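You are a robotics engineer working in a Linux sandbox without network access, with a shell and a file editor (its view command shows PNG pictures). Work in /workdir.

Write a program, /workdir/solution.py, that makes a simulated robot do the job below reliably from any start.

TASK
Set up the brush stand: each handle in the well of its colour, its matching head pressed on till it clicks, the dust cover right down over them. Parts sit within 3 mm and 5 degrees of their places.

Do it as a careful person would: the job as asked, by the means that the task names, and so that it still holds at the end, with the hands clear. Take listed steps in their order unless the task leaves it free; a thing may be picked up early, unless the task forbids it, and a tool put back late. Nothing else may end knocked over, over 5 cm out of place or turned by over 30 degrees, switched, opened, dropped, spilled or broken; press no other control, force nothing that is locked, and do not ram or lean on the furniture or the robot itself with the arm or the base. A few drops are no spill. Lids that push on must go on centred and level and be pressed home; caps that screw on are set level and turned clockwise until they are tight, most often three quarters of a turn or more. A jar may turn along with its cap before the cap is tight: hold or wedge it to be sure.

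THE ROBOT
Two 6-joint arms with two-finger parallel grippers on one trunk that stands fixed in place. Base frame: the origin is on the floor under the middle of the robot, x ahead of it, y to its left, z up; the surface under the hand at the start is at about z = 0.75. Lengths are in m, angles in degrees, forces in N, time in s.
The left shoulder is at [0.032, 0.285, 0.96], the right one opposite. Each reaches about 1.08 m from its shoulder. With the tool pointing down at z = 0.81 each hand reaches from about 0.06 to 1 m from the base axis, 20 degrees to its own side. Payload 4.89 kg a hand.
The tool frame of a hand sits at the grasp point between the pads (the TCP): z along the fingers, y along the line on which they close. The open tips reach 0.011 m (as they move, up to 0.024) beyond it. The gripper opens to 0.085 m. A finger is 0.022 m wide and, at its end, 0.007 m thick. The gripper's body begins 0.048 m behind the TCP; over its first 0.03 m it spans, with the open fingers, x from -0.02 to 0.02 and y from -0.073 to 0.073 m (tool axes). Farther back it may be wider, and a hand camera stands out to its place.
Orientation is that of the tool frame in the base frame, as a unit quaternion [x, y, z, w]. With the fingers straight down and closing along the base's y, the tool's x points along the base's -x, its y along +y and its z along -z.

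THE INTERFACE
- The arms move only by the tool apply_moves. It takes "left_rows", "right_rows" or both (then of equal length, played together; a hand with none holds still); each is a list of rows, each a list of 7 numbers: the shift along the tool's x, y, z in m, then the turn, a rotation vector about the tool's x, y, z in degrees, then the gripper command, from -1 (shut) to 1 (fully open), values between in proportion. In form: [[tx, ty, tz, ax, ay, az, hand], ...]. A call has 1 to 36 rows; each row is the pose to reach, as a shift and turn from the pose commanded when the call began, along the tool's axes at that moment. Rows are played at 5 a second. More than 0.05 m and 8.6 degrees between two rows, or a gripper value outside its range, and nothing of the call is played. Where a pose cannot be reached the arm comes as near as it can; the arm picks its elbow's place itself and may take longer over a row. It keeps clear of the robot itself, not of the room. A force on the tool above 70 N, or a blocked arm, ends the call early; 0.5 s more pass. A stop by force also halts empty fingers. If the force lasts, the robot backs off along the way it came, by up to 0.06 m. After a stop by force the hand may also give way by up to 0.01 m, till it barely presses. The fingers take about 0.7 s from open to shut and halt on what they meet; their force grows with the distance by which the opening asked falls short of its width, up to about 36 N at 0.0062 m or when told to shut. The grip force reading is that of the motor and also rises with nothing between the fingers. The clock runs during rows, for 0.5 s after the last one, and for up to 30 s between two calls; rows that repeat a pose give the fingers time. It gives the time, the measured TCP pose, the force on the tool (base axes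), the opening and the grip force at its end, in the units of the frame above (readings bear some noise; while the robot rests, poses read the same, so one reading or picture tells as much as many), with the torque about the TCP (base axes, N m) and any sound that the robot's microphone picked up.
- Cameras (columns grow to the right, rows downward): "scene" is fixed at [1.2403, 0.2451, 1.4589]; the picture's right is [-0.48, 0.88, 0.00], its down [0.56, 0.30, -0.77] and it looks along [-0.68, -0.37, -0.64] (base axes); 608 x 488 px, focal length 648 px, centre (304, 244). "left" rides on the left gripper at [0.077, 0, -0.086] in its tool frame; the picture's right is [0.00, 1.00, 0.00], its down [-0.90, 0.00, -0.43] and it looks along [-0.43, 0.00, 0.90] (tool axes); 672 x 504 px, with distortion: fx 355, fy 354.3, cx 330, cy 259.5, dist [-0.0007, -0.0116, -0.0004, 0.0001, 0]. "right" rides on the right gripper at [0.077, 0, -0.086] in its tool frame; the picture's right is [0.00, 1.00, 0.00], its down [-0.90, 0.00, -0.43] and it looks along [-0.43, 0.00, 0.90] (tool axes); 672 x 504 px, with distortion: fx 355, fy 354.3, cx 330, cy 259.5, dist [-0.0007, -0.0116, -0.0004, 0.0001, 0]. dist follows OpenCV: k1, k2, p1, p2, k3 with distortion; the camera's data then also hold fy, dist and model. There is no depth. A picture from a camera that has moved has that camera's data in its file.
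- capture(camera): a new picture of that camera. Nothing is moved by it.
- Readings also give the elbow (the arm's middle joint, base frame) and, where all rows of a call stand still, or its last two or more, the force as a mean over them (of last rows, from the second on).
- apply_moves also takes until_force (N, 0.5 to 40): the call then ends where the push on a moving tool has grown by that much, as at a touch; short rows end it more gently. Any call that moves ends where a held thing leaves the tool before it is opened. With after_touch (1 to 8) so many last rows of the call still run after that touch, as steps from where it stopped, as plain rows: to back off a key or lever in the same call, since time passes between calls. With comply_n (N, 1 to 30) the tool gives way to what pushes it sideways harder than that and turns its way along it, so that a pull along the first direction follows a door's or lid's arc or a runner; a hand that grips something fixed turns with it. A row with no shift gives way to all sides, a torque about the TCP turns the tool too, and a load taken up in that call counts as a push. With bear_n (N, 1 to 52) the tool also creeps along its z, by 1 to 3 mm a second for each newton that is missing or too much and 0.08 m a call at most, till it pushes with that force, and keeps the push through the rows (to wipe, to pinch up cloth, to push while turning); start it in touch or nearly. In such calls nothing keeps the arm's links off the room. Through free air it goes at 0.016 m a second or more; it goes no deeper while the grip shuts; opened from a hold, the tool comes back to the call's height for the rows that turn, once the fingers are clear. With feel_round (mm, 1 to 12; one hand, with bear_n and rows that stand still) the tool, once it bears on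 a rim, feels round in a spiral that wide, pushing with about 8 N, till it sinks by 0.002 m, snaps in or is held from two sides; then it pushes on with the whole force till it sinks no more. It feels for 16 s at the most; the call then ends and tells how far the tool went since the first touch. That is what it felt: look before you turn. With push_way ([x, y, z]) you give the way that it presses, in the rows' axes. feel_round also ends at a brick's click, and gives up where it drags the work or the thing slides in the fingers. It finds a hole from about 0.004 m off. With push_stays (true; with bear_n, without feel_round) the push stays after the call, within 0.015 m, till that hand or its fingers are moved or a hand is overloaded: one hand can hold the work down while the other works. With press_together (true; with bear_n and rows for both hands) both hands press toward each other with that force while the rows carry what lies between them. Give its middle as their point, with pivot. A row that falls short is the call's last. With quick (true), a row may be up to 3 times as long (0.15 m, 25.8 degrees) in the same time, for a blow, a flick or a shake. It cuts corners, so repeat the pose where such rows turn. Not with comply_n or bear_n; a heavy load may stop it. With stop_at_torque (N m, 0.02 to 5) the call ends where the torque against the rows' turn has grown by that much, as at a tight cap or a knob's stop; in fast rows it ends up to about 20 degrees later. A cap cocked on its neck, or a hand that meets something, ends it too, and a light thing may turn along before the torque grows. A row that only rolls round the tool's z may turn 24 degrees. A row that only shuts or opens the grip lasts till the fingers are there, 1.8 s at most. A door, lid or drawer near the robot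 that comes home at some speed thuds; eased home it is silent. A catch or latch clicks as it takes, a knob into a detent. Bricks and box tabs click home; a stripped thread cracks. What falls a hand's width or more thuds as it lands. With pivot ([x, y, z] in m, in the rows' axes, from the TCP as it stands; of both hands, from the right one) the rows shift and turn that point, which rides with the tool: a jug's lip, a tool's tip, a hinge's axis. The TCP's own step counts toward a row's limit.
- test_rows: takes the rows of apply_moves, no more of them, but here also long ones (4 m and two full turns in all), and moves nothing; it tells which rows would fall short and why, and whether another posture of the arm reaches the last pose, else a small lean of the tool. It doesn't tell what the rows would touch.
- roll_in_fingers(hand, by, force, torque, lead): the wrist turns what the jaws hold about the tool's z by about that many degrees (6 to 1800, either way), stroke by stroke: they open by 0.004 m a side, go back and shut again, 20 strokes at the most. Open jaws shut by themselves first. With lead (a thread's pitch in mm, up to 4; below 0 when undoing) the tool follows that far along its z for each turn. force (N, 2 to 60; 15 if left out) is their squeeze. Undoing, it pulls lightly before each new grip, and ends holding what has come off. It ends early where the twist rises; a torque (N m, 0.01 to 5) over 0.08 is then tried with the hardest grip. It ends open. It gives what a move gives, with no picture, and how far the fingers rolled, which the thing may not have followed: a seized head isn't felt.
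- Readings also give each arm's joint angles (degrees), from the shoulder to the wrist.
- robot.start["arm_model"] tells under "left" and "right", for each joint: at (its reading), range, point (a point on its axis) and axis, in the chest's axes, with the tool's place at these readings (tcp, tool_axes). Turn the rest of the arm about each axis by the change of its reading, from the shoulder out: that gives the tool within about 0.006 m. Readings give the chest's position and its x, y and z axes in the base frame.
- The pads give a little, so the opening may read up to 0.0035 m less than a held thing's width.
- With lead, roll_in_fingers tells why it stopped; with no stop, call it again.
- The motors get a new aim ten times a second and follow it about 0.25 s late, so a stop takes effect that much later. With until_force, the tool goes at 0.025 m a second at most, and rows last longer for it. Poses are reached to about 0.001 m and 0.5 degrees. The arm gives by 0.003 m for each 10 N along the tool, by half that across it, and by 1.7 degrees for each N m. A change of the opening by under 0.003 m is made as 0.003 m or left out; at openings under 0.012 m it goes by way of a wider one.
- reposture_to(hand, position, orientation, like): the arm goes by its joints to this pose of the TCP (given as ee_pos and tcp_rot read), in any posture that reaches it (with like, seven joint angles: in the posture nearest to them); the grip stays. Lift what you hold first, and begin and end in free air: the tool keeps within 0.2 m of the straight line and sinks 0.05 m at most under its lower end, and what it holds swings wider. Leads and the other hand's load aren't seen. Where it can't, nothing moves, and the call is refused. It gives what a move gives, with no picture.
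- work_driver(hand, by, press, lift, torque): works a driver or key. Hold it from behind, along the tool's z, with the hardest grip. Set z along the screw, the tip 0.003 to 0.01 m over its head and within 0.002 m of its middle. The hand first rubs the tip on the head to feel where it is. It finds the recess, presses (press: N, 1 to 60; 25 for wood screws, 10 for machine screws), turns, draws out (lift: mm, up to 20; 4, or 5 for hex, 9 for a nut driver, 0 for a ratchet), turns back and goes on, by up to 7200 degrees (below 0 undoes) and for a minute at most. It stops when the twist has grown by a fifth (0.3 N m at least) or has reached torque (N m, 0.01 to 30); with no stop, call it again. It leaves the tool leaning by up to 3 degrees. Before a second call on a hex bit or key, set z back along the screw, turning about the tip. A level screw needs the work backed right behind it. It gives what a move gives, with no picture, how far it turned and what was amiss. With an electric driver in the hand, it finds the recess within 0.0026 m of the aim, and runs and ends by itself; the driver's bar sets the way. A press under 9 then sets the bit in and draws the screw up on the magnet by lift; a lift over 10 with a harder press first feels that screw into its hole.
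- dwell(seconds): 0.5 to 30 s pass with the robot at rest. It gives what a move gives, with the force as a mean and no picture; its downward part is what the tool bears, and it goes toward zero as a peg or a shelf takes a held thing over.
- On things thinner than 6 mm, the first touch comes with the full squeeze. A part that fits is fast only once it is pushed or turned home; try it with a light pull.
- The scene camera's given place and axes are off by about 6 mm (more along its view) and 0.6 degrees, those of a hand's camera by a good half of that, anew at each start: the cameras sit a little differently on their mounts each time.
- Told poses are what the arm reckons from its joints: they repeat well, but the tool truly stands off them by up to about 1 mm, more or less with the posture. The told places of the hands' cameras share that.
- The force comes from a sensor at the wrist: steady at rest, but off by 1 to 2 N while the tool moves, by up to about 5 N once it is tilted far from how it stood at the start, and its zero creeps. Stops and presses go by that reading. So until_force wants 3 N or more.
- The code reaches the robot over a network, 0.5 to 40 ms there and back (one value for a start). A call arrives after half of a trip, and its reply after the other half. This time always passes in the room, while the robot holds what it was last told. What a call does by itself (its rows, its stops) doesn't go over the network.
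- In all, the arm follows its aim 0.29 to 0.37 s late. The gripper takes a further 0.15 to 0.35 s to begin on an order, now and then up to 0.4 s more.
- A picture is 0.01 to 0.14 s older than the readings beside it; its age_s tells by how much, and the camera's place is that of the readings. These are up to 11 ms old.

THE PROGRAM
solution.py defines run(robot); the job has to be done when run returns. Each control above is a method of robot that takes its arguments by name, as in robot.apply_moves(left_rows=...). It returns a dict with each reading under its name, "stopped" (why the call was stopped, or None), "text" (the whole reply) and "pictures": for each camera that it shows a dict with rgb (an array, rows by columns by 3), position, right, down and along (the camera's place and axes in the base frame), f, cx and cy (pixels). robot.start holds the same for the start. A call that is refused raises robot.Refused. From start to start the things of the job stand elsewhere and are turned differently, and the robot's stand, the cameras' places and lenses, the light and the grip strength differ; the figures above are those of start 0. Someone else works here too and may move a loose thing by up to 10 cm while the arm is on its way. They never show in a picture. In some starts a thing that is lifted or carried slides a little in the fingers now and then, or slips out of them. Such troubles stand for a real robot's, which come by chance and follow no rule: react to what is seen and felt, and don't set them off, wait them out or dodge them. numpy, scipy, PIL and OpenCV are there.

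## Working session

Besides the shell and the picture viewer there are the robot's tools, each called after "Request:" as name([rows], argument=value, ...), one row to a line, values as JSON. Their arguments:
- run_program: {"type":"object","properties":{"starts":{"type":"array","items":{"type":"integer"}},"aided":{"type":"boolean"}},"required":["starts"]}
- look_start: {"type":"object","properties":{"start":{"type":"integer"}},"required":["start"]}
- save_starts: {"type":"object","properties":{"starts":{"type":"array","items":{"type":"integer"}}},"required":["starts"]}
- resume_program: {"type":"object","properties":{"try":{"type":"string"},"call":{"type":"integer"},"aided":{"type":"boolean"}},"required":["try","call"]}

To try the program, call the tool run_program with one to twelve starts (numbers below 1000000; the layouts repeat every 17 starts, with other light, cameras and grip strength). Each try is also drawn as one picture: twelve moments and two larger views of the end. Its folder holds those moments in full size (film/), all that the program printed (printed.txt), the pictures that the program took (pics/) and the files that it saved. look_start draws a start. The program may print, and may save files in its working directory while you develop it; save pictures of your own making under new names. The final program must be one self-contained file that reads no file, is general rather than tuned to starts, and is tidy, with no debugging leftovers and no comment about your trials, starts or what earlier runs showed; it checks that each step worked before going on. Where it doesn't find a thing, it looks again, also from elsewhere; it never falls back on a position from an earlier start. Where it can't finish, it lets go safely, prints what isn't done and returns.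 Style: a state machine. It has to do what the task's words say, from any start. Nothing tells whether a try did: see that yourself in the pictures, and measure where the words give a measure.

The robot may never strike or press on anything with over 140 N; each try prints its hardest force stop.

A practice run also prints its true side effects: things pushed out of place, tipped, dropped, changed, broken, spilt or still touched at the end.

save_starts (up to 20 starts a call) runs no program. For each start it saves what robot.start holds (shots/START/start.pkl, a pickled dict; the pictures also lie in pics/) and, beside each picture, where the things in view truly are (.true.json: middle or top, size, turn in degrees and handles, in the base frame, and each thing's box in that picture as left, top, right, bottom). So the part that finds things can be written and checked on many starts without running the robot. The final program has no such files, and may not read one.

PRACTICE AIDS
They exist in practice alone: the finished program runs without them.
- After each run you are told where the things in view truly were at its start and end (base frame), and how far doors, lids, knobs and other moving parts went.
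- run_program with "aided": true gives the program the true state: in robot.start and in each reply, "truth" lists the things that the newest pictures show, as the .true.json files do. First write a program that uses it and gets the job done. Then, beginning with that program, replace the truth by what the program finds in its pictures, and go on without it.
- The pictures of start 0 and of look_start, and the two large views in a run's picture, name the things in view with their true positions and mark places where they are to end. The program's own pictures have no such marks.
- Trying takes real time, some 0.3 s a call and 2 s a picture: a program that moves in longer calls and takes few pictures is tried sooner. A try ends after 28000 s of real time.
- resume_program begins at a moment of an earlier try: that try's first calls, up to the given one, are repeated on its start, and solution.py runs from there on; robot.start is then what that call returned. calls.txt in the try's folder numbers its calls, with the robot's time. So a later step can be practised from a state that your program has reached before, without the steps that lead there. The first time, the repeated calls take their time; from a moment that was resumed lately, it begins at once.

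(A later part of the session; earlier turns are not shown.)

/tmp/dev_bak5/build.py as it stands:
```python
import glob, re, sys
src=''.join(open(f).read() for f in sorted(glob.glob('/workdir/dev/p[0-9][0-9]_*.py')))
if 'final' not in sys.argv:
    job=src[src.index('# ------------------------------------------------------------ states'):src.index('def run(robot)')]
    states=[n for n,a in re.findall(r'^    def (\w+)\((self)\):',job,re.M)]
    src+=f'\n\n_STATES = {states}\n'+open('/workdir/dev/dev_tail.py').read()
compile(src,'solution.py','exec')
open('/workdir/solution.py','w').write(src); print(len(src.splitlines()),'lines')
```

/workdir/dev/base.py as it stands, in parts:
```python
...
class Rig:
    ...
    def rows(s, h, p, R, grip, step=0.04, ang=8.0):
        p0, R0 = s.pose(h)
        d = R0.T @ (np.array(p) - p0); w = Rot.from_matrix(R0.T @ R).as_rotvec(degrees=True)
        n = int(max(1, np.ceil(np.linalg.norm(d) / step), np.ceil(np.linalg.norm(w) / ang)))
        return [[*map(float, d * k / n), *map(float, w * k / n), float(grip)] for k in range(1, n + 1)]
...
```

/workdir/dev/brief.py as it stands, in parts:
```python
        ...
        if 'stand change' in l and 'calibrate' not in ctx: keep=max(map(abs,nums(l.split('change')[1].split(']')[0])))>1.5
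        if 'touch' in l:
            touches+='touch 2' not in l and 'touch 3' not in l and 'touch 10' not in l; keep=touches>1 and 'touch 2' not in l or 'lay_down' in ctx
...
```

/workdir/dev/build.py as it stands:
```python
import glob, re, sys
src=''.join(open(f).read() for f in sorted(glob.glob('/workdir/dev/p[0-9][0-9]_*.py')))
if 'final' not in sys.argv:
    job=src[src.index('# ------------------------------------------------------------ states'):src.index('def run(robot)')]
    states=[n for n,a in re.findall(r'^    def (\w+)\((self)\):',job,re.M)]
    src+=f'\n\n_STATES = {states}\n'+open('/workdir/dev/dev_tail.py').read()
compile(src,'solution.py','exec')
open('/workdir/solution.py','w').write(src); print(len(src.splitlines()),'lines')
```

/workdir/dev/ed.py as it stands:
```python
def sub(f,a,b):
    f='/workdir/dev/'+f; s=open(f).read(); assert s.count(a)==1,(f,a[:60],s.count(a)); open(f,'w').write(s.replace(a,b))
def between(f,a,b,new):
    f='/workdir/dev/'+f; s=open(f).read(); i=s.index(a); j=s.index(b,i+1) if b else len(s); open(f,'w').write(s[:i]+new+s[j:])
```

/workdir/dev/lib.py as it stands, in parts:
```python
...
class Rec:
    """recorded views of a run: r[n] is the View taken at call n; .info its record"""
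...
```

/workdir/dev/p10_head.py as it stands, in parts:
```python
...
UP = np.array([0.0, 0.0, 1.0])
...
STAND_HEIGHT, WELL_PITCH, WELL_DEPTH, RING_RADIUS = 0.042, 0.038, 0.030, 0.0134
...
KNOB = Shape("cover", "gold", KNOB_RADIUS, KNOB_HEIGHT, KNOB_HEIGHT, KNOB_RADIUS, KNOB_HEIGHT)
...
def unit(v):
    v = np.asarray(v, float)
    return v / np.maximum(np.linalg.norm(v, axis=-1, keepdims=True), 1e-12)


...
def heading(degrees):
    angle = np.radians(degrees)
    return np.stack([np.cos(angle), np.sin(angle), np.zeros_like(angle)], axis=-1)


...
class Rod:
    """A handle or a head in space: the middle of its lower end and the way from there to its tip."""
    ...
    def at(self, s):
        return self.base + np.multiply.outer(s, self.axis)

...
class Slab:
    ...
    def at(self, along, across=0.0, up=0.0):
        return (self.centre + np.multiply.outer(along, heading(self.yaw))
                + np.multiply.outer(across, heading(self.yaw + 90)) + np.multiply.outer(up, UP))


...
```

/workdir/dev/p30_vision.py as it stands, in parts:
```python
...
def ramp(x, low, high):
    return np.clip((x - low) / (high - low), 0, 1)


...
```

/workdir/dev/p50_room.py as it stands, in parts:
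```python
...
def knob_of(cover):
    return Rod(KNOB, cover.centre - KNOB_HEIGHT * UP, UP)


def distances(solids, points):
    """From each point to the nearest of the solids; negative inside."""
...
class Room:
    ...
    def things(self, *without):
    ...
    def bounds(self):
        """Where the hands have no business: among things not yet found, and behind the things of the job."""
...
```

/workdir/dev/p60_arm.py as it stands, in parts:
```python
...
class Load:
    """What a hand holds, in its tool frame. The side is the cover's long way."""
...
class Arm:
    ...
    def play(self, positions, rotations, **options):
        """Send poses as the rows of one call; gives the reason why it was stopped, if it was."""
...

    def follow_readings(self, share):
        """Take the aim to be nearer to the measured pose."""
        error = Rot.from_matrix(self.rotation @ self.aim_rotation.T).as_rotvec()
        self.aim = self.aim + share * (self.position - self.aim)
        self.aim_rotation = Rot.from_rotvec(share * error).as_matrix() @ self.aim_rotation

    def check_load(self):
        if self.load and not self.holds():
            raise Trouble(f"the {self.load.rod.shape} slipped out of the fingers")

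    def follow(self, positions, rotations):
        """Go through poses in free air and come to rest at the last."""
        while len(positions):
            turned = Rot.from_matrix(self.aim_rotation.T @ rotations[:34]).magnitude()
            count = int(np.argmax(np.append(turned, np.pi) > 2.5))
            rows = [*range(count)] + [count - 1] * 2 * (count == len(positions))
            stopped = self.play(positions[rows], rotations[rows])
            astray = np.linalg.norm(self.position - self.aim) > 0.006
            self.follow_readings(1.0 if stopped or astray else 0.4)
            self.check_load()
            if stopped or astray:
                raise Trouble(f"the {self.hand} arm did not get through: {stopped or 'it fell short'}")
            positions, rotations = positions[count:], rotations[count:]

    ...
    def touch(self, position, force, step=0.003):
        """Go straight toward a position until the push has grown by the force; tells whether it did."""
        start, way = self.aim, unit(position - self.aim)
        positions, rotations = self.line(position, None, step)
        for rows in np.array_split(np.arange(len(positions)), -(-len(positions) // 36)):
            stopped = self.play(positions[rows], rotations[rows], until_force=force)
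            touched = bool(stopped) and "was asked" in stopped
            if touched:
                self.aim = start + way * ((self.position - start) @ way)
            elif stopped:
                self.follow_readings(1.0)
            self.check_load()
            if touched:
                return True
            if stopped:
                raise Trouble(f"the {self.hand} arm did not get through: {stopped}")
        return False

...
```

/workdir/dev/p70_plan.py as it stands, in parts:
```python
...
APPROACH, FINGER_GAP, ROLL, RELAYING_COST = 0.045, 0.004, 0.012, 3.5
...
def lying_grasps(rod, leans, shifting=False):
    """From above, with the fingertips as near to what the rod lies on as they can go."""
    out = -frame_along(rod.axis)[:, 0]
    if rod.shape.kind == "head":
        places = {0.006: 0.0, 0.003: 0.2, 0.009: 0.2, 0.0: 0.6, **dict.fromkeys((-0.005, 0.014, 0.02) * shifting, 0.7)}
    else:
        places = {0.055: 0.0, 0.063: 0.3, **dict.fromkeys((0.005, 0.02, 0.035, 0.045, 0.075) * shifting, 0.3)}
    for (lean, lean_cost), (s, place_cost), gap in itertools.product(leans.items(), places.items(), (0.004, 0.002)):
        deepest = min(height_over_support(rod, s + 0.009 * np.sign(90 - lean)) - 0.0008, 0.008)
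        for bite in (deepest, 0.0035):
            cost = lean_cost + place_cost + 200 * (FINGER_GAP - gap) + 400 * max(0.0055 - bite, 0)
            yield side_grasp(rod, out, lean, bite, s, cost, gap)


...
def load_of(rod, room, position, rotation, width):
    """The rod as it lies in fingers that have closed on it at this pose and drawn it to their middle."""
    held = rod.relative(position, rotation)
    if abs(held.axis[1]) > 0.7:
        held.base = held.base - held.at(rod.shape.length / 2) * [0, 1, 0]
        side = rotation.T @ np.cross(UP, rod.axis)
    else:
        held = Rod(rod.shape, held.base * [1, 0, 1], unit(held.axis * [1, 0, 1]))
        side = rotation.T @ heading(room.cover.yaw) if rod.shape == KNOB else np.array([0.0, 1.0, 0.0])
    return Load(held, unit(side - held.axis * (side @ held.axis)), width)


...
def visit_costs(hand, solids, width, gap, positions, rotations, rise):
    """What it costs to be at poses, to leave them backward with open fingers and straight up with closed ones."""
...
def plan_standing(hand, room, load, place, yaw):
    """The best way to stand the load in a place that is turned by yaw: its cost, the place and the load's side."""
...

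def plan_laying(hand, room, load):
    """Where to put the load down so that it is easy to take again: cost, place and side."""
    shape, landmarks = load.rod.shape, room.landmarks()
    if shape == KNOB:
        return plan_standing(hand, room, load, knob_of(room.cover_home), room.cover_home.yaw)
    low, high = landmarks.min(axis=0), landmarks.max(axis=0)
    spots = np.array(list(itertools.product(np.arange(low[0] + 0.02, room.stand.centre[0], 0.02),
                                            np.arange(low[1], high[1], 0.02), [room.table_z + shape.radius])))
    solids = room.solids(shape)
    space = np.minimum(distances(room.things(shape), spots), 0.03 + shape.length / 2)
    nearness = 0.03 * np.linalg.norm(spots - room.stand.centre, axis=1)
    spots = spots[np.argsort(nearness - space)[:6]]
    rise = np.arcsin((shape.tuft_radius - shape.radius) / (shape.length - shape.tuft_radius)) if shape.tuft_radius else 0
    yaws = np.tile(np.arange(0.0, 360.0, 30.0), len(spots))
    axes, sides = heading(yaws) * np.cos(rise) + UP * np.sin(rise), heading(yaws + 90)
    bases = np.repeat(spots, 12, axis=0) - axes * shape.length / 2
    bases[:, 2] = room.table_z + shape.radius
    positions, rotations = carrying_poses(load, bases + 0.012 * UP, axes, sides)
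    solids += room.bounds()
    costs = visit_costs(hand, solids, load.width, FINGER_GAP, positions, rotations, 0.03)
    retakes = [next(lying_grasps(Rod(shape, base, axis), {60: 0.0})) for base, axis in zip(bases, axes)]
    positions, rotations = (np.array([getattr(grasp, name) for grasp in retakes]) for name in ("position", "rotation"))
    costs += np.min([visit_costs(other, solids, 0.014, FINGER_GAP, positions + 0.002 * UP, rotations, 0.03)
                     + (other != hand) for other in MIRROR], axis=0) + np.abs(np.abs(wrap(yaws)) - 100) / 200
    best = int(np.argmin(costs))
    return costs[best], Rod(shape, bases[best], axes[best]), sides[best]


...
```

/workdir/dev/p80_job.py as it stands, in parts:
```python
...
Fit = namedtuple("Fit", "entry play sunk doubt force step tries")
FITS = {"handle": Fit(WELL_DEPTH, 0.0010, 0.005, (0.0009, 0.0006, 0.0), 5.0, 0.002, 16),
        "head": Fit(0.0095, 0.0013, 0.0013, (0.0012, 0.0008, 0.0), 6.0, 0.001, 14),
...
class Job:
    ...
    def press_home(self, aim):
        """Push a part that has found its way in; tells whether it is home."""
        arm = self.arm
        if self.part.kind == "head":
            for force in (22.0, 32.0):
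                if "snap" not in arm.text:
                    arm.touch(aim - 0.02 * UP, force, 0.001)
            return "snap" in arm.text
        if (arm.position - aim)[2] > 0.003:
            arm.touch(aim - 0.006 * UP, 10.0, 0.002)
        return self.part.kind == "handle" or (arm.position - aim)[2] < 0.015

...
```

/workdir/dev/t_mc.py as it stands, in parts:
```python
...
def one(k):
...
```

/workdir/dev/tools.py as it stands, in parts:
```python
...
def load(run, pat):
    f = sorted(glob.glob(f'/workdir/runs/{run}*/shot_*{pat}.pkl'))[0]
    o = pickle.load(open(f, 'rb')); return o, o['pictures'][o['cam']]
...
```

Request:
run_program(starts=[13,14,15,16,7,4], aided=true)

```text
start 13: the program ran to its end; ended at 541 s after 253 calls; force stops 0; side effects: none; picture: runs/014_start13/film.png
truly, at the start (base frame, m): brush stand middle [0.783, -0.062, 0.771], turned -93.0 degrees; brush handle middle [0.691, 0.168, 0.801], turned 83.0 degrees; brush handle middle [0.705, 0.293, 0.801], turned 83.0 degrees; brush handle middle [0.686, 0.126, 0.801], turned 83.0 degrees; brush handle middle [0.695, 0.21, 0.801], turned 83.0 degrees; brush handle middle [0.7, 0.251, 0.801], turned 83.0 degrees; dust cover middle [0.785, 0.199, 0.843], turned 83.0 degrees; powder brush head middle [0.668, -0.289, 0.788], turned 83.0 degrees; blusher brush head middle [0.653, -0.414, 0.785], turned 83.0 degrees; contour brush head middle [0.663, -0.331, 0.782], turned 83.0 degrees; blending brush head middle [0.722, -0.2, 0.757], turned 19.0 degrees; shader brush head middle [0.729, -0.335, 0.757], turned 149.0 degrees; handle board middle [0.745, 0.204, 0.765], turned -97.0 degrees; brush head board middle [0.663, -0.331, 0.758], turned -97.0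 degrees; sponge middle [0.9, 0.43, 0.766]; spray bottle middle [0.94, 0.555, 0.885], turned -180.0 degrees
truly, at the end (base frame, m): brush stand middle [0.783, -0.062, 0.771], turned -93.0 degrees; brush handle middle [0.787, 0.014, 0.805], turned 77.0 degrees; brush handle middle [0.785, -0.024, 0.805], turned 82.0 degrees; brush handle middle [0.783, -0.062, 0.805], turned 83.0 degrees; brush handle middle [0.78, -0.101, 0.805], turned 93.0 degrees; brush handle middle [0.778, -0.138, 0.805], turned 78.0 degrees; dust cover middle [0.783, -0.062, 0.847], turned 87.0 degrees; powder brush head middle [0.787, 0.014, 0.87], turned 152.0 degrees; blusher brush head middle [0.785, -0.024, 0.867], turned 112.0 degrees; contour brush head middle [0.783, -0.062, 0.865], turned 74.0 degrees; blending brush head middle [0.78, -0.101, 0.864], turned 151.0 degrees; shader brush head middle [0.778, -0.138, 0.86], turned 156.0 degrees; brush head board middle [0.663, -0.331, 0.758], turned -97.0 degrees; pencil drawer middle [0.65, -0.609, 0.691], slid to 0.068 (shut 0.0, open 0.19); eyebrow pencil cap middle [0.755, -0.623, 0.755], turned 54.0 degrees
truly, parts that move: pencil drawer slides from 0 (shut) to 190 (open) mm: 68 at the start, 68 to 68 on the way, 68 at the end
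The brush stand is set up.

start 14: the program ran to its end; ended at 696 s after 371 calls; force stops 0; side effects: none; picture: runs/014_start14/film.png
truly, at the start (base frame, m): brush stand middle [0.832, -0.09, 0.771], turned -25.0 degrees; brush handle middle [0.789, 0.135, 0.801], turned 94.0 degrees; brush handle middle [0.779, 0.26, 0.801], turned 94.0 degrees; brush handle middle [0.792, 0.093, 0.801], turned 94.0 degrees; brush handle middle [0.786, 0.176, 0.801], turned 94.0 degrees; brush handle middle [0.782, 0.218, 0.801], turned 94.0 degrees; dust cover middle [0.875, 0.183, 0.843], turned 94.0 degrees; powder brush head middle [0.807, -0.274, 0.788], turned 74.0 degrees; blusher brush head middle [0.823, -0.464, 0.76], turned 137.0 degrees; contour brush head middle [0.795, -0.315, 0.782], turned 74.0 degrees; blending brush head middle [0.818, -0.234, 0.781], turned 74.0 degrees; shader brush head middle [0.782, -0.391, 0.765], turned -160.0 degrees; handle board middle [0.836, 0.18, 0.765], turned -86.0 degrees; brush head board middle [0.795, -0.315, 0.758], turned -106.0 degrees
truly, at the end (base frame, m): brush stand middle [0.832, -0.09, 0.771], turned -25.0 degrees; brush handle middle [0.764, -0.058, 0.805], turned 148.0 degrees; brush handle middle [0.798, -0.074, 0.805], turned 158.0 degrees; brush handle middle [0.833, -0.09, 0.805], turned 143.0 degrees; brush handle middle [0.867, -0.106, 0.805], turned 149.0 degrees; brush handle middle [0.9, -0.123, 0.805], turned 61.0 degrees; dust cover middle [0.832, -0.09, 0.847], turned 155.0 degrees; powder brush head middle [0.764, -0.058, 0.87], turned 121.0 degrees; blusher brush head middle [0.798, -0.074, 0.867], turned -2.0 degrees; contour brush head middle [0.833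, -0.09, 0.865], turned 138.0 degrees; blending brush head middle [0.867, -0.106, 0.863], turned 158.0 degrees; shader brush head middle [0.9, -0.123, 0.861], turned -20.0 degrees
truly, parts that move: top desk drawer slides from 0 (shut) to 343 (open) mm: 0 at the start, 0 to 0 on the way, 0 at the end; pencil drawer slides from 0 (shut) to 190 (open) mm: 68 at the start, 68 to 68 on the way, 68 at the end
The brush stand is set up.

start 15: the program ran to its end; ended at 559 s after 271 calls; force stops 0; side effects: none; picture: runs/014_start15/film.png
truly, at the start (base frame, m): brush stand middle [0.881, -0.14, 0.771], turned -89.0 degrees; brush handle middle [0.788, 0.108, 0.801], turned 107.0 degrees; brush handle middle [0.752, 0.228, 0.801], turned 107.0 degrees; brush handle middle [0.8, 0.067, 0.801], turned 107.0 degrees; brush handle middle [0.776, 0.148, 0.801], turned 107.0 degrees; brush handle middle [0.764, 0.188, 0.801], turned 107.0 degrees; dust cover middle [0.862, 0.174, 0.843], turned 107.0 degrees; powder brush head middle [0.808, -0.313, 0.768], turned -152.0 degrees; blusher brush head middle [0.797, -0.485, 0.785], turned 70.0 degrees; contour brush head middle [0.825, -0.406, 0.782], turned 70.0 degrees; blending brush head middle [0.785, -0.26, 0.757], turned 112.0 degrees; shader brush head middle [0.811, -0.445, 0.778], turned 70.0 degrees; brush head board middle [0.825, -0.406, 0.758], turned -110.0 degrees; brush pot middle [1.015, -0.275, 0.798], turned -90.0 degrees; handle board middle [0.824, 0.162, 0.765], turned -73.0 degrees
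truly, at the end (base frame, m): brush stand middle [0.881, -0.14, 0.771], turned -89.0 degrees; brush handle middle [0.88, -0.064, 0.805], turned 79.0 degrees; brush handle middle [0.881, -0.102, 0.805], turned 108.0 degrees; brush handle middle [0.881, -0.139, 0.805], turned 76.0 degrees; brush handle middle [0.882, -0.178, 0.805], turned 94.0 degrees; brush handle middle [0.883, -0.215, 0.805], turned 93.0 degrees; dust cover middle [0.881, -0.14, 0.847], turned 91.0 degrees; powder brush head middle [0.88, -0.064, 0.87], turned -165.0 degrees; blusher brush head middle [0.881, -0.102, 0.867], turned 101.0 degrees; contour brush head middle [0.881, -0.139, 0.864], turned 69.0 degrees; blending brush head middle [0.883, -0.178, 0.864], turned 154.0 degrees; shader brush head middle [0.883, -0.215, 0.86], turned 91.0 degrees
truly, parts that move: spray bottle trigger turns from 0 (shut) to 20 (open) degrees: -0 at the start, -0 to -0 on the way, -0 at the end; pencil drawer slides from 0 (shut) to 190 (open) mm: 68 at the start, 68 to 68 on the way, 68 at the end; top desk drawer slides from 0 (shut) to 343 (open) mm: 0 at the start, 0 to 0 on the way, 0 at the end
The brush stand is set up.

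start 16: the program ran to its end; ended at 577 s after 277 calls; force stops 0; side effects: none; picture: runs/014_start16/film.png
truly, at the start (base frame, m): brush stand middle [0.901, -0.211, 0.771], turned -92.0 degrees; brush handle middle [0.784, 0.096, 0.801], turned 84.0 degrees; brush handle middle [0.796, 0.221, 0.801], turned 84.0 degrees; brush handle middle [0.78, 0.054, 0.801], turned 84.0 degrees; brush handle middle [0.788, 0.137, 0.801], turned 84.0 degrees; brush handle middle [0.792, 0.179, 0.801], turned 84.0 degrees; dust cover middle [0.878, 0.129, 0.843], turned 84.0 degrees; powder brush head middle [0.787, -0.335, 0.788], turned 97.0 degrees; blusher brush head middle [0.763, -0.482, 0.767], turned -142.0 degrees; contour brush head middle [0.792, -0.377, 0.782], turned 97.0 degrees; blending brush head middle [0.782, -0.294, 0.781], turned 97.0 degrees; shader brush head middle [0.817, -0.408, 0.766], turned -128.0 degrees; handle board middle [0.838, 0.133, 0.765], turned -96.0 degrees; brush head board middle [0.792, -0.377, 0.758], turned -83.0 degrees
truly, at the end (base frame, m): brush stand middle [0.901, -0.211, 0.771], turned -92.0 degrees; brush handle middle [0.903, -0.135, 0.805], turned 86.0 degrees; brush handle middle [0.902, -0.173, 0.805], turned 85.0 degrees; brush handle middle [0.901, -0.211, 0.805], turned 78.0 degrees; brush handle middle [0.9, -0.249, 0.805], turned 92.0 degrees; brush handle middle [0.899, -0.287, 0.805], turned 105.0 degrees; dust cover middle [0.901, -0.211, 0.847], turned 88.0 degrees; powder brush head middle [0.903, -0.135, 0.87], turned 83.0 degrees; blusher brush head middle [0.902, -0.173, 0.868], turned -160.0 degrees; contour brush head middle [0.901, -0.211, 0.864], turned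 70.0 degrees; blending brush head middle [0.9, -0.249, 0.864], turned 167.0 degrees; shader brush head middle [0.899, -0.287, 0.86], turned 157.0 degrees; brush head board middle [0.792, -0.377, 0.758], turned -83.0 degrees
truly, parts that move: spray bottle trigger turns from 0 (shut) to 20 (open) degrees: -0 at the start, -0 to -0 on the way, -0 at the end; pencil drawer slides from 0 (shut) to 190 (open) mm: 68 at the start, 68 to 68 on the way, 68 at the end; top desk drawer slides from 0 (shut) to 343 (open) mm: 0 at the start, 0 to 0 on the way, 0 at the end
The brush stand is set up.

start 7: the program ran to its end; ended at 636 s after 299 calls; force stops 0; side effects: none; picture: runs/014_start7/film.png
truly, at the start (base frame, m): brush stand middle [0.827, -0.209, 0.771], turned -91.0 degrees; brush handle middle [0.705, 0.058, 0.801], turned 91.0 degrees; brush handle middle [0.702, 0.184, 0.801], turned 91.0 degrees; brush handle middle [0.706, 0.016, 0.801], turned 91.0 degrees; brush handle middle [0.704, 0.1, 0.801], turned 91.0 degrees; brush handle middle [0.703, 0.142, 0.801], turned 91.0 degrees; dust cover middle [0.794, 0.102, 0.843], turned 91.0 degrees; powder brush head middle [0.743, -0.323, 0.788], turned 90.0 degrees; blusher brush head middle [0.782, -0.455, 0.766], turned -48.0 degrees; contour brush head middle [0.743, -0.365, 0.782], turned 90.0 degrees; blending brush head middle [0.743, -0.281, 0.781], turned 90.0 degrees; shader brush head middle [0.706, -0.392, 0.757], turned -150.0 degrees; handle board middle [0.754, 0.101, 0.765], turned -89.0 degrees; brush head board middle [0.743, -0.365, 0.758], turned -90.0 degrees
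truly, at the end (base frame, m): brush stand middle [0.827, -0.209, 0.771], turned -91.0 degrees; brush handle middle [0.828, -0.134, 0.805], turned 80.0 degrees; brush handle middle [0.828, -0.171, 0.805], turned 91.0 degrees; brush handle middle [0.827, -0.209, 0.805], turned 80.0 degrees; brush handle middle [0.826, -0.247, 0.805], turned 89.0 degrees; brush handle middle [0.826, -0.285, 0.805], turned 91.0 degrees; dust cover middle [0.827, -0.209, 0.847], turned 89.0 degrees; powder brush head middle [0.829, -0.134, 0.87], turned 89.0 degrees; blusher brush head middle [0.828, -0.171, 0.867], turned -127.0 degrees; contour brush head middle [0.827, -0.209, 0.865], turned 70.0 degrees; blending brush head middle [0.826, -0.247, 0.864], turned 150.0 degrees; shader brush head middle [0.826, -0.285, 0.86], turned -170.0 degrees; brush head board middle [0.743, -0.365, 0.758], turned -90.0 degrees
truly, parts that move: spray bottle trigger turns from 0 (shut) to 20 (open) degrees: -0 at the start, -0 to -0 on the way, -0 at the end; pencil drawer slides from 0 (shut) to 190 (open) mm: 68 at the start, 68 to 68 on the way, 68 at the end; top desk drawer slides from 0 (shut) to 343 (open) mm: 0 at the start, 0 to 0 on the way, 0 at the end
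The brush stand is set up.

start 4: the program ran to its end; ended at 533 s after 255 calls; force stops 0; side effects: none; picture: runs/014_start4/film.png
truly, at the start (base frame, m): brush stand middle [0.752, 0.07, 0.771], turned -86.0 degrees; brush handle middle [0.639, 0.321, 0.801], turned 99.0 degrees; brush handle middle [0.618, 0.445, 0.801], turned 99.0 degrees; brush handle middle [0.645, 0.279, 0.801], turned 99.0 degrees; brush handle middle [0.632, 0.362, 0.801], turned 99.0 degrees; brush handle middle [0.625, 0.403, 0.801], turned 99.0 degrees; dust cover middle [0.721, 0.376, 0.843], turned 99.0 degrees; powder brush head middle [0.635, -0.161, 0.788], turned 102.0 degrees; blusher brush head middle [0.661, -0.285, 0.785], turned 102.0 degrees; contour brush head middle [0.644, -0.202, 0.782], turned 102.0 degrees; blending brush head middle [0.664, -0.047, 0.757], turned 117.0 degrees; shader brush head middle [0.652, -0.244, 0.778], turned 102.0 degrees; handle board middle [0.681, 0.37, 0.765], turned -81.0 degrees; brush head board middle [0.644, -0.202, 0.758], turned -78.0 degrees; microfibre cloth middle [0.917, 0.393, 0.753], its own corners [[0.801, 0.502, 0.753], [0.807, 0.284, 0.754], [1.027, 0.289, 0.753], [1.021, 0.506, 0.754]], 100% lying open; brush pot middle [0.865, -0.075, 0.798], turned -90.0 degrees
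truly, at the end (base frame, m): brush stand middle [0.752, 0.07, 0.771], turned -86.0 degrees; brush handle middle [0.747, 0.147, 0.805], turned 82.0 degrees; brush handle middle [0.749, 0.108, 0.805], turned 57.0 degrees; brush handle middle [0.752, 0.071, 0.805], turned 88.0 degrees; brush handle middle [0.755, 0.032, 0.805], turned 95.0 degrees; brush handle middle [0.757, -0.006, 0.805], turned 77.0 degrees; dust cover middle [0.752, 0.07, 0.847], turned 94.0 degrees; powder brush head middle [0.747, 0.147, 0.87], turned 96.0 degrees; blusher brush head middle [0.75, 0.108, 0.868], turned 103.0 degrees; contour brush head middle [0.752, 0.071, 0.865], turned 73.0 degrees; blending brush head middle [0.755, 0.033, 0.864], turned -175.0 degrees; shader brush head middle [0.757, -0.005, 0.861], turned 92.0 degrees; eyebrow pencil cap middle [0.705, -0.473, 0.755], turned 54.0 degrees; handle board middle [0.681, 0.37, 0.765], turned -81.0 degrees; eyeliner brush middle [0.704, -0.567, 0.753], turned -37.0 degrees; pencil drawer middle [0.6, -0.459, 0.691], slid to 0.068 (shut 0.0, open 0.19)
truly, parts that move: pencil drawer slides from 0 (shut) to 190 (open) mm: 68 at the start, 68 to 68 on the way, 68 at the end; top desk drawer slides from 0 (shut) to 343 (open) mm: 0 at the start, 0 to 0 on the way, 0 at the end
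The brush stand is set up.
```

```bash
cd /workdir/dev; python3 brief.py 014 24
```

```text
== 014_start13 end calls 253 pics 85 t=541 real 768 cpu 30
[143] t=276 put_in yellow head r
  [146] touch 6.0: stop off seat [-0.1  0.5  6.2] F [2.8 0.7 2.1] w 14.1
[161] t=318 put_in purple head r
  [164] touch 6.0: stop off seat [ 0.1 -0.3  6.3] F [2.7 1.2 2.3] w 16.1
[179] t=361 put_in teal head r
  [182] touch 6.0: stop off seat [-0.3  0.3  6.3] F [2.7 0.9 2.1] w 16.1
[197] t=406 put_in pink head r
  [200] touch 6.0: stop off seat [-0.2  0.5  6.4] F [2.9 0.9 2.1] w 16.1
[218] t=458 put_in blue head r
  [221] touch 6.0: stop off seat [-0.4 -0.   6.6] F [2.9 1.1 2.4] w 13.6
[242] t=509 put_in dust cover r
  [245] touch 4.0: free off seat [ 0.5  0.4 45.3] F [ 1.2  0.5 -1.6] w 23.5
  [246] touch 4.0: stop off seat [-0.2 -0.2  0.3] F [ 1.4  0.4 -0.8] w 23.5
== 014_start14 end calls 371 pics 94 t=696 real 975 cpu 30
[55] t=93 put_in purple handle r
  [60] touch 5.0: stop off seat [-0.4  0.8 28.8] F [ 0.3 -0.1 -0.7] w 12.8
  [63] touch 5.0: stop off seat [-0.5 -0.5 28.5] F [1.  0.6 0.5] w 12.8
  [66] touch 5.0: stop off seat [ 0.9  1.2 29.4] F [ 0.  -0.3 -0.2] w 12.8
  [69] touch 5.0: stop off seat [ 0.2  0.3 28.9] F [-0.1  0.5  0.2] w 12.8
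  [72] touch 5.0: stop off seat [-0.2 -1.  28.9] F [0.  1.1 0.4] w 12.8
  [75] touch 5.0: stop off seat [ 0.1 -0.5 29.1] F [-0.5  0.5  0.3] w 12.8
  [78] touch 5.0: stop off seat [-0.4 -0.8 29. ] F [0.7 0.9 0.1] w 12.8
  [81] touch 5.0: stop off seat [ 0.6 -0.3 29.5] F [-0.6  0.5  0.3] w 12.8
  [84] touch 5.0: stop off seat [-1.3 -0.8 29.1] F [0.9 2.9 1. ] w 12.8
  [87] touch 5.0: stop off seat [-0.8 -1.1 29.2] F [1.  2.9 0.9] w 12.8
  [90] touch 5.0: stop off seat [-0.7 -1.5 29.2] F [0.6 1.5 0.1] w 12.8
  [93] touch 5.0: stop off seat [ 1.8 -0.9 30.6] F [0.3 0.3 0.8] w 12.8
  [96] touch 5.0: stop off seat [ 1.4  2.2 30.7] F [-0.2  0.   0.2] w 12.8
  [99] touch 5.0: stop off seat [-0.7  0.5 28.2] F [ 0.7  0.  -0.7] w 12.8
  [102] touch 5.0: stop off seat [-1.6 -2.6 30.6] F [0.4 0.1 0.2] w 12.8
  [103] !! Trouble: the purple handle does not go in
[104] t=163 lay_down purple handle r
  [107] touch 4.0: stop off seat [-61.8 -37.1   3.7] F [0.7 0.4 1. ] w 12.8
  [109] TRUE MOVED handle#purple: by [ 1.  1. -9.] to [0.75, -0.163, 0.757] yaw -30.0->-29.0 tilt 90->90 tcp [0.736, -0.187, 0.773]
[164] t=281 put_in purple handle r
  [169] touch 5.0: stop off seat [-0.6  0.1 30. ] F [1.  0.6 0.4] w 12.8
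  [172] touch 5.0: stop off seat [ 0.7  1.3 30.2] F [1.5 0.3 0.5] w 12.8
  [175] touch 5.0: stop off seat [-0.1 -2.6 29.7] F [1.2 0.5 0. ] w 12.8
... 24 more
== 014_start15 end calls 271 pics 89 t=560 real 788 cpu 35
[117] t=221 put_in teal handle r
  [122] touch 5.0: stop off seat [-0.5 -0.5  0.8] F [ 2.5  0.  -1.5] w 12.8
[142] t=264 put_in blue head r
  [145] touch 6.0: stop off seat [-0.3 -0.   6.9] F [ 1.6 -0.4 -1.2] w 14.0
[160] t=304 put_in purple head r
  [163] touch 6.0: stop off seat [0.1 0.3 6.8] F [ 1.4 -0.9 -0.7] w 16.0
[178] t=347 put_in teal head r
  [181] touch 6.0: stop off seat [-0.5  0.5  6.7] F [ 1.8 -0.4 -1.1] w 16.0
[198] t=393 put_in pink head r
  [201] touch 6.0: stop off seat [0.1 0.5 6.5] F [ 1.8 -0.6 -1.1] w 14.4
[216] t=434 lay_down yellow head r
  [218] touch 4.0: stop off seat [-90.8  69.7 -82.6] F [1.  0.2 0.1] w 13.6
[236] t=478 put_in yellow head r
  [239] touch 6.0: stop off seat [-0.1 -0.3  6.3] F [ 2.3 -0.8 -1.8] w 14.0
[260] t=528 put_in dust cover r
  [263] touch 4.0: free off seat [ 0.6  0.2 45.9] F [ 2.4 -0.3 -4. ] w 23.6
  [264] touch 4.0: stop off seat [ 0.4  0.1 -0.2] F [ 2.1 -0.3 -3.5] w 23.6
== 014_start16 end calls 277 pics 93 t=577 real 829 cpu 30
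[0] t=0 overview  r
  saw dust cover err [ 12.    7.8 -14.8] tilt 0/0 yaw 84.8/84.0
[135] t=258 put_in teal handle r
  [140] touch 5.0: stop off seat [ 0.9 -0.6 28. ] F [ 0.6  0.5 -0.9] w 12.8
  [143] touch 5.0: stop off seat [ 0.6 -0.2 28.7] F [1.5 0.  0.5] w 12.8
  [146] touch 5.0: stop off seat [-0.2 -0.6  0.4] F [2.3 0.  2.3] w 12.8
[166] t=316 put_in yellow head r
  [169] touch 6.0: stop off seat [-0.   0.5  5.8] F [1.4 0.3 2.1] w 14.4
[176] t=342 take purple head r
  [180] TRUE MOVED shader brush head: by [-4.  2. -1.] to [0.813, -0.406, 0.765] yaw -128.0->163.0 tilt 87->89 tcp [0.776, -0.382, 0.782]
[184] t=356 put_in purple head r
  [187] touch 6.0: stop off seat [-0.  -0.1  6.6] F [0.8 2.1 2.1] w 15.9
[204] t=403 put_in teal head r
  [207] touch 6.0: stop off seat [-0.8  0.1  6.5] F [1.3 1.9 1.4] w 14.0
[222] t=444 put_in pink head r
  [225] touch 6.0: stop off seat [-0.   0.5  6.3] F [2.1 1.2 1.6] w 15.9
[242] t=493 put_in blue head r
  [245] touch 6.0: stop off seat [-0.   0.2  7.2] F [1.5 1.4 1.4] w 14.0
[266] t=545 put_in dust cover r
  [269] touch 4.0: free off seat [-0.5 -0.1 46.2] F [ 0.4 -0.5 -2.5] w 24.0
  [270] touch 4.0: stop off seat [ 0.4 -0.3 -0.3] F [ 0.7 -0.3 -1.4] w 24.0
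== 014_start4 end calls 255 pics 86 t=533 real 716 cpu 32
[145] t=272 put_in blue head r
  [148] touch 6.0: stop off seat [0.1 0.1 6.3] F [ 1.3  2.4 -0.1] w 13.9
[163] t=314 put_in purple head r
  [166] touch 6.0: stop off seat [-0.4  0.3  6.6] F [ 1.6  2.6 -0.1] w 16.1
[181] t=357 put_in teal head r
  [184] touch 6.0: stop off seat [-0.4  0.5  5.2] F [ 1.   2.2 -0.8] w 15.6
[199] t=400 put_in pink head r
  [202] touch 6.0: stop off seat [-0.5  0.2  6.5] F [ 1.9  2.5 -0.1] w 16.1
  [206] !! Trouble: the right arm did not get through: it fell short
[220] t=454 put_in yellow head l
  [223] touch 6.0: stop off seat [-0.4 -0.1  7. ] F [0.9 0.3 3.8] w 13.9
[244] t=502 put_in dust cover l
  [247] touch 4.0: free off seat [ 0.7  0.2 45.1] F [ 0.9 -0.1 -1.5] w 23.6
  [248] touch 4.0: stop off seat [ 0.5 -0.4 -1.1] F [ 0.7  0.9 -0.3] w 23.6
== 014_start7 end calls 299 pics 99 t=636 real 833 cpu 38
[0] t=0 overview  r
  stand change [ 0.3 11.1  0.3] 0.83 err [-1.6  0.7  7.7] 0.3
[97] t=189 put_in yellow handle r
  [102] touch 5.0: stop off seat [-0.7 -0.2  1.1] F [-0.2  1.7 -0.1] w 12.9
[154] t=307 put_in yellow head r
  [157] touch 6.0: stop off seat [0.2 0.6 7.2] F [-1.3  1.4 -0.6] w 14.4
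[172] t=346 put_in purple head r
  [175] touch 6.0: stop off seat [0.  0.2 7.2] F [-1.   1.9 -0.2] w 15.9
[190] t=388 put_in pink head r
  [193] touch 6.0: stop off seat [0.  0.3 7. ] F [-0.8  1.7 -0.2] w 15.9
[208] t=432 lay_down teal head r
  [210] touch 4.0: stop off seat [-105.3  -42.4  -80.5] F [-0.1  1.3  1.1] w 14.1
[227] t=473 put_in teal head r
  [230] touch 6.0: stop off seat [-0.5 -0.5  7. ] F [-1.2  2.2  0.1] w 14.4
[245] t=512 lay_down blue head r
  [247] touch 4.0: stop off seat [-102.9  119.4  -81.8] F [0.3 0.2 0.6] w 41.4
[264] t=554 put_in blue head r
  [267] touch 6.0: stop off seat [-0.8  0.6  6.5] F [-0.4  1.4 -0.3] w 13.7
[288] t=604 put_in dust cover r
  [291] touch 4.0: free off seat [-0.4  0.5 46. ] F [ 0.8  1.4 -4.2] w 24.1
  [292] touch 4.0: stop off seat [ 0.3  0.3 -0. ] F [ 0.3  1.2 -3.3] w 24.1
```

```bash
cd /workdir/dev; sed -i "s/if 'touch' in l:/if 'touch' in l and ('stop' in l or 'lay_down' in ctx):/" brief.py; grep -v "TRUE in hand.*tilt 0 " ../runs/014_start14/log.txt | sed -n '1,16p;34,75p' | cut -c1-140; grep -h "put_in.*handle" -A2 ../runs/01*/log.txt | grep "touch 5" | awk '{print $9}' | tr -d ']' | sort -n | tr '\n' ' '
```

```text
[0] t=0 overview  r
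    stand ('blue', 'yellow', 'purple', 'teal', 'pink') err [ 2.  -0.4 -6.6] -0.8
    saw dust cover err [ 2.9  0.  -6.7] tilt 0/0 yaw 94.1/94.0
[5] t=8 calibrate  r
    stand change [-1.8  0.4  6.8] 0.54 err [ 0.3 -0.1  0.1] -0.2
    stand change [-0.4 -0.7 -0.1] 0.14 err [-0.2 -0.7  0. ] -0.1
    cam right [ 1.1 -1.3 -6.4] [-0.22, -0.14, -0.33]
    cam left [ 2.1 -0.9 -5.9] [-0.31, 0.1, -0.14]
[30] t=50 survey  l
[43] t=71 locate purple handle r
    saw purple handle err [ 0.4 -0.2  1.3] tilt 0/0
[47] t=80 take purple handle r
    saw purple handle err [ 0.3 -0.2  1.2] tilt 0/0
[53] t=89 carry purple handle r
    stand change [0.7 0.8 0. ] -0.16 err [0.6 0.1 0. ] -0.2
[55] t=93 put_in purple handle r
[103] t=162 recover purple handle r
[104] t=163 lay_down purple handle r
    [107] touch 4.0: stop off seat [-61.8 -37.1   3.7] F [0.7 0.4 1. ] w 12.8
    [109] TRUE MOVED handle#purple: by [ 1.  1. -9.] to [0.75, -0.163, 0.757] yaw -30.0->-29.0 tilt 90->90 tcp [0.736, -0.187, 0.773]
[110] t=181 inspect purple handle r
[117] t=192 locate pink handle r
    saw pink handle err [ 0.  -0.1  1.2] tilt 0/0
[121] t=199 take pink handle r
    saw pink handle err [ 0.  -0.2  1.1] tilt 0/0
[127] t=208 carry pink handle r
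[129] t=212 put_in pink handle r
    [131] touch 5.0: stop off seat [0.2 0.3 0.8] F [0.5 0.5 0.5] w 12.8
[133] t=223 locate yellow handle r
    saw yellow handle err [-0.1  0.6  1.3] tilt 0/0
[137] t=229 take yellow handle r
    saw yellow handle err [-0.1  0.6  1.3] tilt 0/0
[143] t=238 carry yellow handle r
[145] t=242 put_in yellow handle r
    [147] touch 5.0: stop off seat [0.2 0.  1. ] F [0.8 0.5 0.4] w 12.8
[149] t=254 locate purple handle r
    saw purple handle err [ 0.2  0.2 -0.5] tilt 90/90 az -119
[155] t=261 take purple handle r
    saw purple handle err [ 0.2  0.1 -0.5] tilt 90/90 az -119
    [160] TRUE in hand: tool [ 0.1 -0.5 -0.6] world [-0.6  0.   0.5] tilt 90 (thought 90)
[161] t=272 carry purple handle r
    [162] TRUE in hand: tool [-0.4  0.   1.4] world [ 0.8  1.1 -0.6] tilt 33 (thought 35)
    [163] TRUE in hand: tool [-0.  0.  1.] world [ 0.4  0.8 -0.5] tilt 5 (thought 0)
[164] t=281 put_in purple handle r
    [166] touch 5.0: stop off seat [ 0.4 -0.3 30. ] F [ 1.   0.7 -0.2] w 12.8
    [169] touch 5.0: stop off seat [-0.6  0.1 30. ] F [1.  0.6 0.4] w 12.8
    [172] touch 5.0: stop off seat [ 0.7  1.3 30.2] F [1.5 0.3 0.5] w 12.8
    [175] touch 5.0: stop off seat [-0.1 -2.6 29.7] F [1.2 0.5 0. ] w 12.8
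    [178] touch 5.0: stop off seat [-0.6 -1.9 29.8] F [ 1.   0.5 -0.1] w 12.8
    [181] touch 5.0: stop off seat [-1.1 -0.8 30. ] F [ 1.   0.6 -0.1] w 12.8
    [184] touch 5.0: stop off seat [-1.5  0.8 29.7] F [1.2 0.6 0.8] w 12.8
    [187] touch 5.0: stop off seat [ 1.  -0.4 30. ] F [1.4 0.3 0.1] w 12.8
    [190] touch 5.0: stop off seat [ 0.3  0.9 30. ] F [1.3 0.5 0.3] w 12.8
    [193] touch 5.0: stop off seat [ 1.7  2.8 30.2] F [1.1 0.4 0.3] w 12.8
    [196] touch 5.0: stop off seat [ 0.6 -1.5 29.9] F [ 1.1  0.6 -0.2] w 12.8
    [199] touch 5.0: stop off seat [-0.8  1.5 30.1] F [1.1 0.3 0.6] w 12.8
    [202] touch 5.0: stop off seat [ 2.3 -0.3 30.2] F [1.2 0.4 0.5] w 12.8
    [205] touch 5.0: stop off seat [-1.7 -3.5  7.2] F [ 1.8  0.7 -2.4] w 12.8
-0.8 -0.7 -0.6 -0.5 -0.5 -0.4 -0.4 -0.4 -0.4 -0.4 -0.3 -0.3 -0.3 -0.3 -0.3 -0.2 -0.2 -0.2 -0.2 -0.2 -0.1 -0.1 -0.1 -0.1 -0. -0. 0.1 0.1 0.1 0.1 0.1 0.2 0.2 0.2 0.2 0.2 0.2 0.2 0.2 0.3 0.3 0.3 0.3 0.3 0.3 0.4 0.4 0.4 0.4 0.4 0.4 0.4 0.4 0.4 0.5 0.5 0.5 0.5 0.5 0.6 0.6 0.6 0.6 0.6 0.6 0.6 0.6 0.7 0.7 0.7 0.7 0.7 0.7 0.7 0.7 0.7 0.7 0.7 0.7 0.7 0.7 0.7 0.8 0.8 0.8 0.8 0.8 0.8 0.8 0.8 0.8 0.8 0.8 0.9 0.9 1. 1. 1.1 1.1 1.3 1.9 28.2 28.5 28.8 30. 
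```

```bash
cd /workdir/dev; grep -A14 "put_in pink head" ../runs/014_start4/log.txt | cut -c1-140; cat > t_a.py <<'E'
from lib import *
r=Rec('014_start4')
for n in (201,202,203,204,205,206,207):
    if n in r.calls:
        c=r.calls[n]; o=c['o']; h='right'; rows=c['kw'].get('right_rows',c['kw'].get('left_rows'))
        print(n,len(rows),np.round(np.array(rows[-1][:3])*1000,1),rows[-1][6],np.round(np.array(o[h+'_ee_pos'])*1000,1),o[h+'_force'],o[h+'_gripper_width'],o[h+'_joint angles'],o['stopped'], o['text'].split('\n')[0][:100])
print(r.calls[206]['o']['text'][:600])
E
python3 t_a.py
```

```text
[199] t=400 put_in pink head r
    [201] touch 6.0: free off seat [-0.4  0.  14. ] F [ 1.5  2.3 -1.4] w 16.1
    [202] touch 6.0: stop off seat [-0.5  0.2  6.5] F [ 1.9  2.5 -0.1] w 16.1
    [203] stopped in row 27 (right hand): the force on the tool changed by as mu ['heard: snap']
    [203] touch 22.0: stop off seat [ 0.5  1.3 -4.7] F [ 1.3  2.  -0.3] w 14.4
    [203] TRUE in hand: tool [-5.4  0.1 -1.1] world [ 2.  -0.2  5.1] tilt 1 (thought 2)
    [206] !! Trouble: the right arm did not get through: it fell short
[206] t=425 recover yellow head r
[206] t=425 survey yellow head r
[206] t=425 locate yellow head l
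    saw yellow head err [ 0.1 -0.2  0.7] tilt 89/88 az 21
[212] t=436 take yellow head l
    saw yellow head err [ 0.1 -0.3  0.8] tilt 88/88 az 20
    [217] TRUE in hand: tool [ 0.1  0.4 -0.2] world [-0.1  0.3  0.2] tilt 88 (thought 88)
[218] t=447 carry yellow head l
201 21 [17.1  0.  12.1] -1.0 [728.5 148.6 878.3] [1.5, 2.3, -1.4] 0.0161 [41.4, 58.2, 0.0, 68.5, 169.5, 128.4, 33.8] None time_s: 405.7
202 20 [16.3  0.  11.5] -1.0 [728.2 148.7 870.8] [1.9, 2.5, -0.1] 0.0161 [41.5, 59.0, 0.0, 68.5, 170.6, 128.6, 33.7] stopped in row 13 (right hand): the force on the tool changed by as much as was asked; the commanded pose now lies on the row's line, as far along as the tool got time_s: 408.8
203 27 [21.6  0.  15.2] -1.0 [728.5 149.8 859. ] [1.3, 2.0, -0.3] 0.0144 [41.7, 60.8, 0.0, 68.2, 173.8, 129.5, 33.4] stopped in row 27 (right hand): the force on the tool changed by as much as was asked; the commanded pose now lies on the row's line, as far along as the tool got time_s: 414.9
204 5 [0. 0. 0.] -0.40941176470588236 [728.5 149.8 859. ] [1.2, 2.5, -1.9] 0.0252 [41.7, 60.7, 0.0, 68.2, 173.7, 129.5, 33.4] None time_s: 417.0
205 7 [  0.   0. -45.] -0.40941176470588236 [691.6 154.8 883.2] [2.7, 2.1, -2.7] 0.0252 [44.0, 56.2, 0.0, 73.3, 172.9, 131.1, 35.5] None time_s: 419.0
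206 19 [-105.  -634.4 -197.3] -0.40941176470588236 [ 495.6 -460.5 1073. ] [-0.1, 0.7, -0.7] 0.0252 [-24.6, -13.0, 0.0, 113.3, 105.8, 87.5, -24.7] None time_s: 425.0
207 17 [-133. -506.  265.] -0.2941176470588236 [ 495.8 -460.4 1073. ] [0.1, 0.7, -1.1] 0.0252 [-24.6, -13.0, 0.0, 113.3, 105.8, 87.5, -24.6] None time_s: 430.6
time_s: 425.0
left_ee_pos: [0.5001, 0.4597, 1.0802]
left_tcp_rot: [0.0, 0.999, 0.0, 0.043]
left_force: [0.8, 0.2, 0.3]
left_mean force: [0.64, -0.02, 0.23]
left_moment: [-0.04, 0.1, 0.01]
left_gripper_width: 0.0295
left_finger_force: 0.1
left_joint angles: [-23.9, -11.8, 0.0, 111.0, 103.6, 88.1, -23.9]
left_elbow: [-0.0171, 0.3781, 1.376]
right_ee_pos: [0.4956, -0.4605, 1.073]
right_tcp_rot: [-0.002, 0.999, 0.0, 0.052]
right_force: [-0.1, 0.7, -0.7]
right_mean force: [-0.42, 0.49, -0.37]
right_moment: [-0.1, -0.02, -0.01]
right_gripper_width: 0.0252
right_finger_force: 0.0
right_joint angles: 
```

```bash
cd /workdir/dev; python3 - <<'E'
from ed import *
sub('p80_job.py','"handle": Fit(WELL_DEPTH, 0.0010, 0.005, (0.0009, 0.0006, 0.0), 5.0, 0.002, 16)','"handle": Fit(WELL_DEPTH, 0.0013, 0.005, (0.0013, 0.0008, 0.0), 12.0, 0.002, 18)')
sub('p80_job.py','arm.touch(aim - 0.006 * UP, 10.0, 0.002)','arm.touch(aim - 0.006 * UP, 14.0, 0.002)')
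sub('p70_plan.py','places = {0.055: 0.0, 0.063: 0.3, **dict.fromkeys((0.005, 0.02, 0.035, 0.045, 0.075) * shifting, 0.3)}','places = {0.045: 0.0, 0.054: 0.4, 0.063: 0.8, **dict.fromkeys((0.005, 0.02, 0.035, 0.075) * shifting, 0.5)}')
between('p60_arm.py','    def follow_readings','    def check_load','''    def follow_readings(self):
        """Take the aim to be the measured pose or, if only a joint's friction parts them, to be nearer to it."""
        shift, swing = self.position - self.aim, Rot.from_matrix(self.rotation @ self.aim_rotation.T).as_rotvec()
        share = 0.4 if np.linalg.norm(shift) < 0.0015 and np.linalg.norm(swing) < 0.011 else 1.0
        self.aim = self.aim + share * shift
        self.aim_rotation = Rot.from_rotvec(share * swing).as_matrix() @ self.aim_rotation

''')
sub('p60_arm.py','''            stopped = self.play(positions[rows], rotations[rows])
            astray = np.linalg.norm(self.position - self.aim) > 0.006
            self.follow_readings(1.0 if stopped or astray else 0.4)
''','''            allowed = 0.006 + 0.03 * np.linalg.norm(positions[count - 1] - self.aim)
            stopped = self.play(positions[rows], rotations[rows])
            astray = np.linalg.norm(self.position - self.aim) > allowed
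            self.follow_readings()
''')
sub('p60_arm.py','self.follow_readings(1.0)','self.follow_readings()')
E
cat > t_a.py <<'E'
import t_mc
from t_plan import *
g=t_mc.plan_laying.__globals__
orig=g['plan_laying']; vc=g['visit_costs']
def spy(hand,room,load):
    calls=[]
    def v(*a): 
        c=vc(*a); calls.append(int(np.isfinite(c).sum())); return c
    g['visit_costs']=v; out=orig(hand,room,load); g['visit_costs']=vc
    seen.add((hand,tuple(calls),round(load.width,3),tuple(load.rod.axis.round(1).tolist())))
    return out
g['plan_laying']=spy
for k in range(150):
    if k%17 not in (5,7,12,0,4): continue
    seen=set(); o=t_mc.one(k)
    if o and o[1]=='none' and o[7]: print(k,o,list(seen)[:4])
E
OMP_NUM_THREADS=1 python3 t_a.py
```

```text
5 ('stand', 'none', 5, 'teal', 128, 55, -112, 46, 128, 216, [0.89, -0.25]) [('right', (0, 71, 43), 0.014, (0.9, -0.0, -0.5)), ('right', (0, 71, 43), 0.014, (1.0, 0.0, -0.3))]
41 ('stand', 'none', 7, 'teal', -136, 55, -45, 22, 62, 148, [0.9, -0.06]) [('right', (0, 70, 37), 0.014, (0.9, -0.0, -0.5)), ('right', (0, 70, 37), 0.014, (1.0, -0.0, -0.3))]
63 ('board', 'none', 12, 'purple', 17, 42, 166, 10, 10, 292, [0.91, -0.3]) [('right', (0, 5, 7), 0.049, (-0.1, 1.0, 0.0)), ('right', (8, 5, 7), 0.049, (-0.1, 1.0, 0.0)), ('right', (7, 5, 7), 0.049, (-0.0, 1.0, 0.0)), ('right', (0, 5, 7), 0.049, (-0.0, 1.0, 0.0))]
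119 ('stand', 'none', 0, 'purple', -137, -38, -1, 18, 18, 473, [0.81, 0.03]) [('right', (0, 49, 29), 0.014, (0.9, -0.0, -0.5)), ('left', (0, 49, 29), 0.014, (0.9, -0.0, -0.5))]
140 ('stand', 'none', 4, 'teal', -143, -8, -5, 6, 12, 424, [0.73, 0.23]) [('left', (0, 54, 63), 0.014, (1.0, 0.0, -0.3))]
```

```bash
cd /workdir/dev; python3 - <<'E'
from ed import *
between('p70_plan.py','    if abs(held.axis[1]) > 0.7:','    return Load(held','''    if abs(held.axis[1]) > 0.7:
        held.base = held.base - held.at(rod.shape.length / 2) * [0, 1, 0]
        side = rotation.T @ np.cross(UP, rod.axis)
    else:
        held = Rod(rod.shape, held.base * [1, 0, 1], unit(held.axis * [1, 0, 1]))
        side = rotation.T @ heading(room.cover.yaw) if rod.shape == KNOB else np.array([0.0, 1.0, 0.0])
        side = side if rod.upright else side * np.sign(rotation[:, 1] @ np.cross(UP, rod.axis))
''')
between('p70_plan.py','def plan_laying','    rise = np.arcsin','''def free_spots(room, shape):
    """The roomiest spots of the table before the stand, some way apart from one another."""
    landmarks = room.landmarks()
    low, high = landmarks.min(axis=0), landmarks.max(axis=0)
    spots = np.array(list(itertools.product(np.arange(low[0] + 0.02, max(room.stand.centre[0], low[0] + 0.05), 0.02),
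                                            np.arange(low[1], high[1], 0.02), [room.table_z + shape.radius])))
    space = np.minimum(distances(room.things(shape), spots), 0.03 + shape.length / 2)
    merit, chosen = space - 0.03 * np.linalg.norm(spots - room.stand.centre, axis=1), []
    for _ in range(6):
        chosen.append(spots[np.argmax(merit)])
        merit = merit - 0.01 * (np.linalg.norm(spots - chosen[-1], axis=1) < 0.05)
        merit[np.all(spots == chosen[-1], axis=1)] = -np.inf
    return np.array(chosen)


def plan_laying(hand, room, load):
    """Where to put the load down so that it is easy to take again: cost, place and side."""
    shape = load.rod.shape
    if shape == KNOB:
        return plan_standing(hand, room, load, knob_of(room.cover_home), room.cover_home.yaw)
    spots, solids = free_spots(room, shape), room.solids(shape) + room.bounds()
''')
sub('p70_plan.py','''    solids += room.bounds()
    costs = visit_costs(hand, solids, load.width, FINGER_GAP, positions, rotations, 0.03)
''','''    costs = visit_costs(hand, solids, load.width, FINGER_GAP, positions, rotations, 0.03)
    space = distances(room.things(shape), bases[:, None] + axes[:, None] * np.linspace(0, shape.length, 5)[:, None])
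    costs += 3 * (1 - ramp(space.min(axis=1) - shape.radius, 0.0, 0.02))
''')
E
OMP_NUM_THREADS=1 OPENBLAS_NUM_THREADS=1 timeout 550 python3 t_mc.py 150 | head -1; python3 build.py
```

```text
[(('board', 'ends'), 17), (('board', 'final'), 25), (('board', 'roll'), 1), (('board', 'shift'), 7), (('on', 'ends'), 1), (('on', 'final'), 41), (('on', 'none'), 3), (('on', 'shift'), 5), (('stand', 'ends'), 8), (('stand', 'final'), 7), (('stand', 'none'), 24), (('stand', 'shift'), 11)]
2097 lines
```

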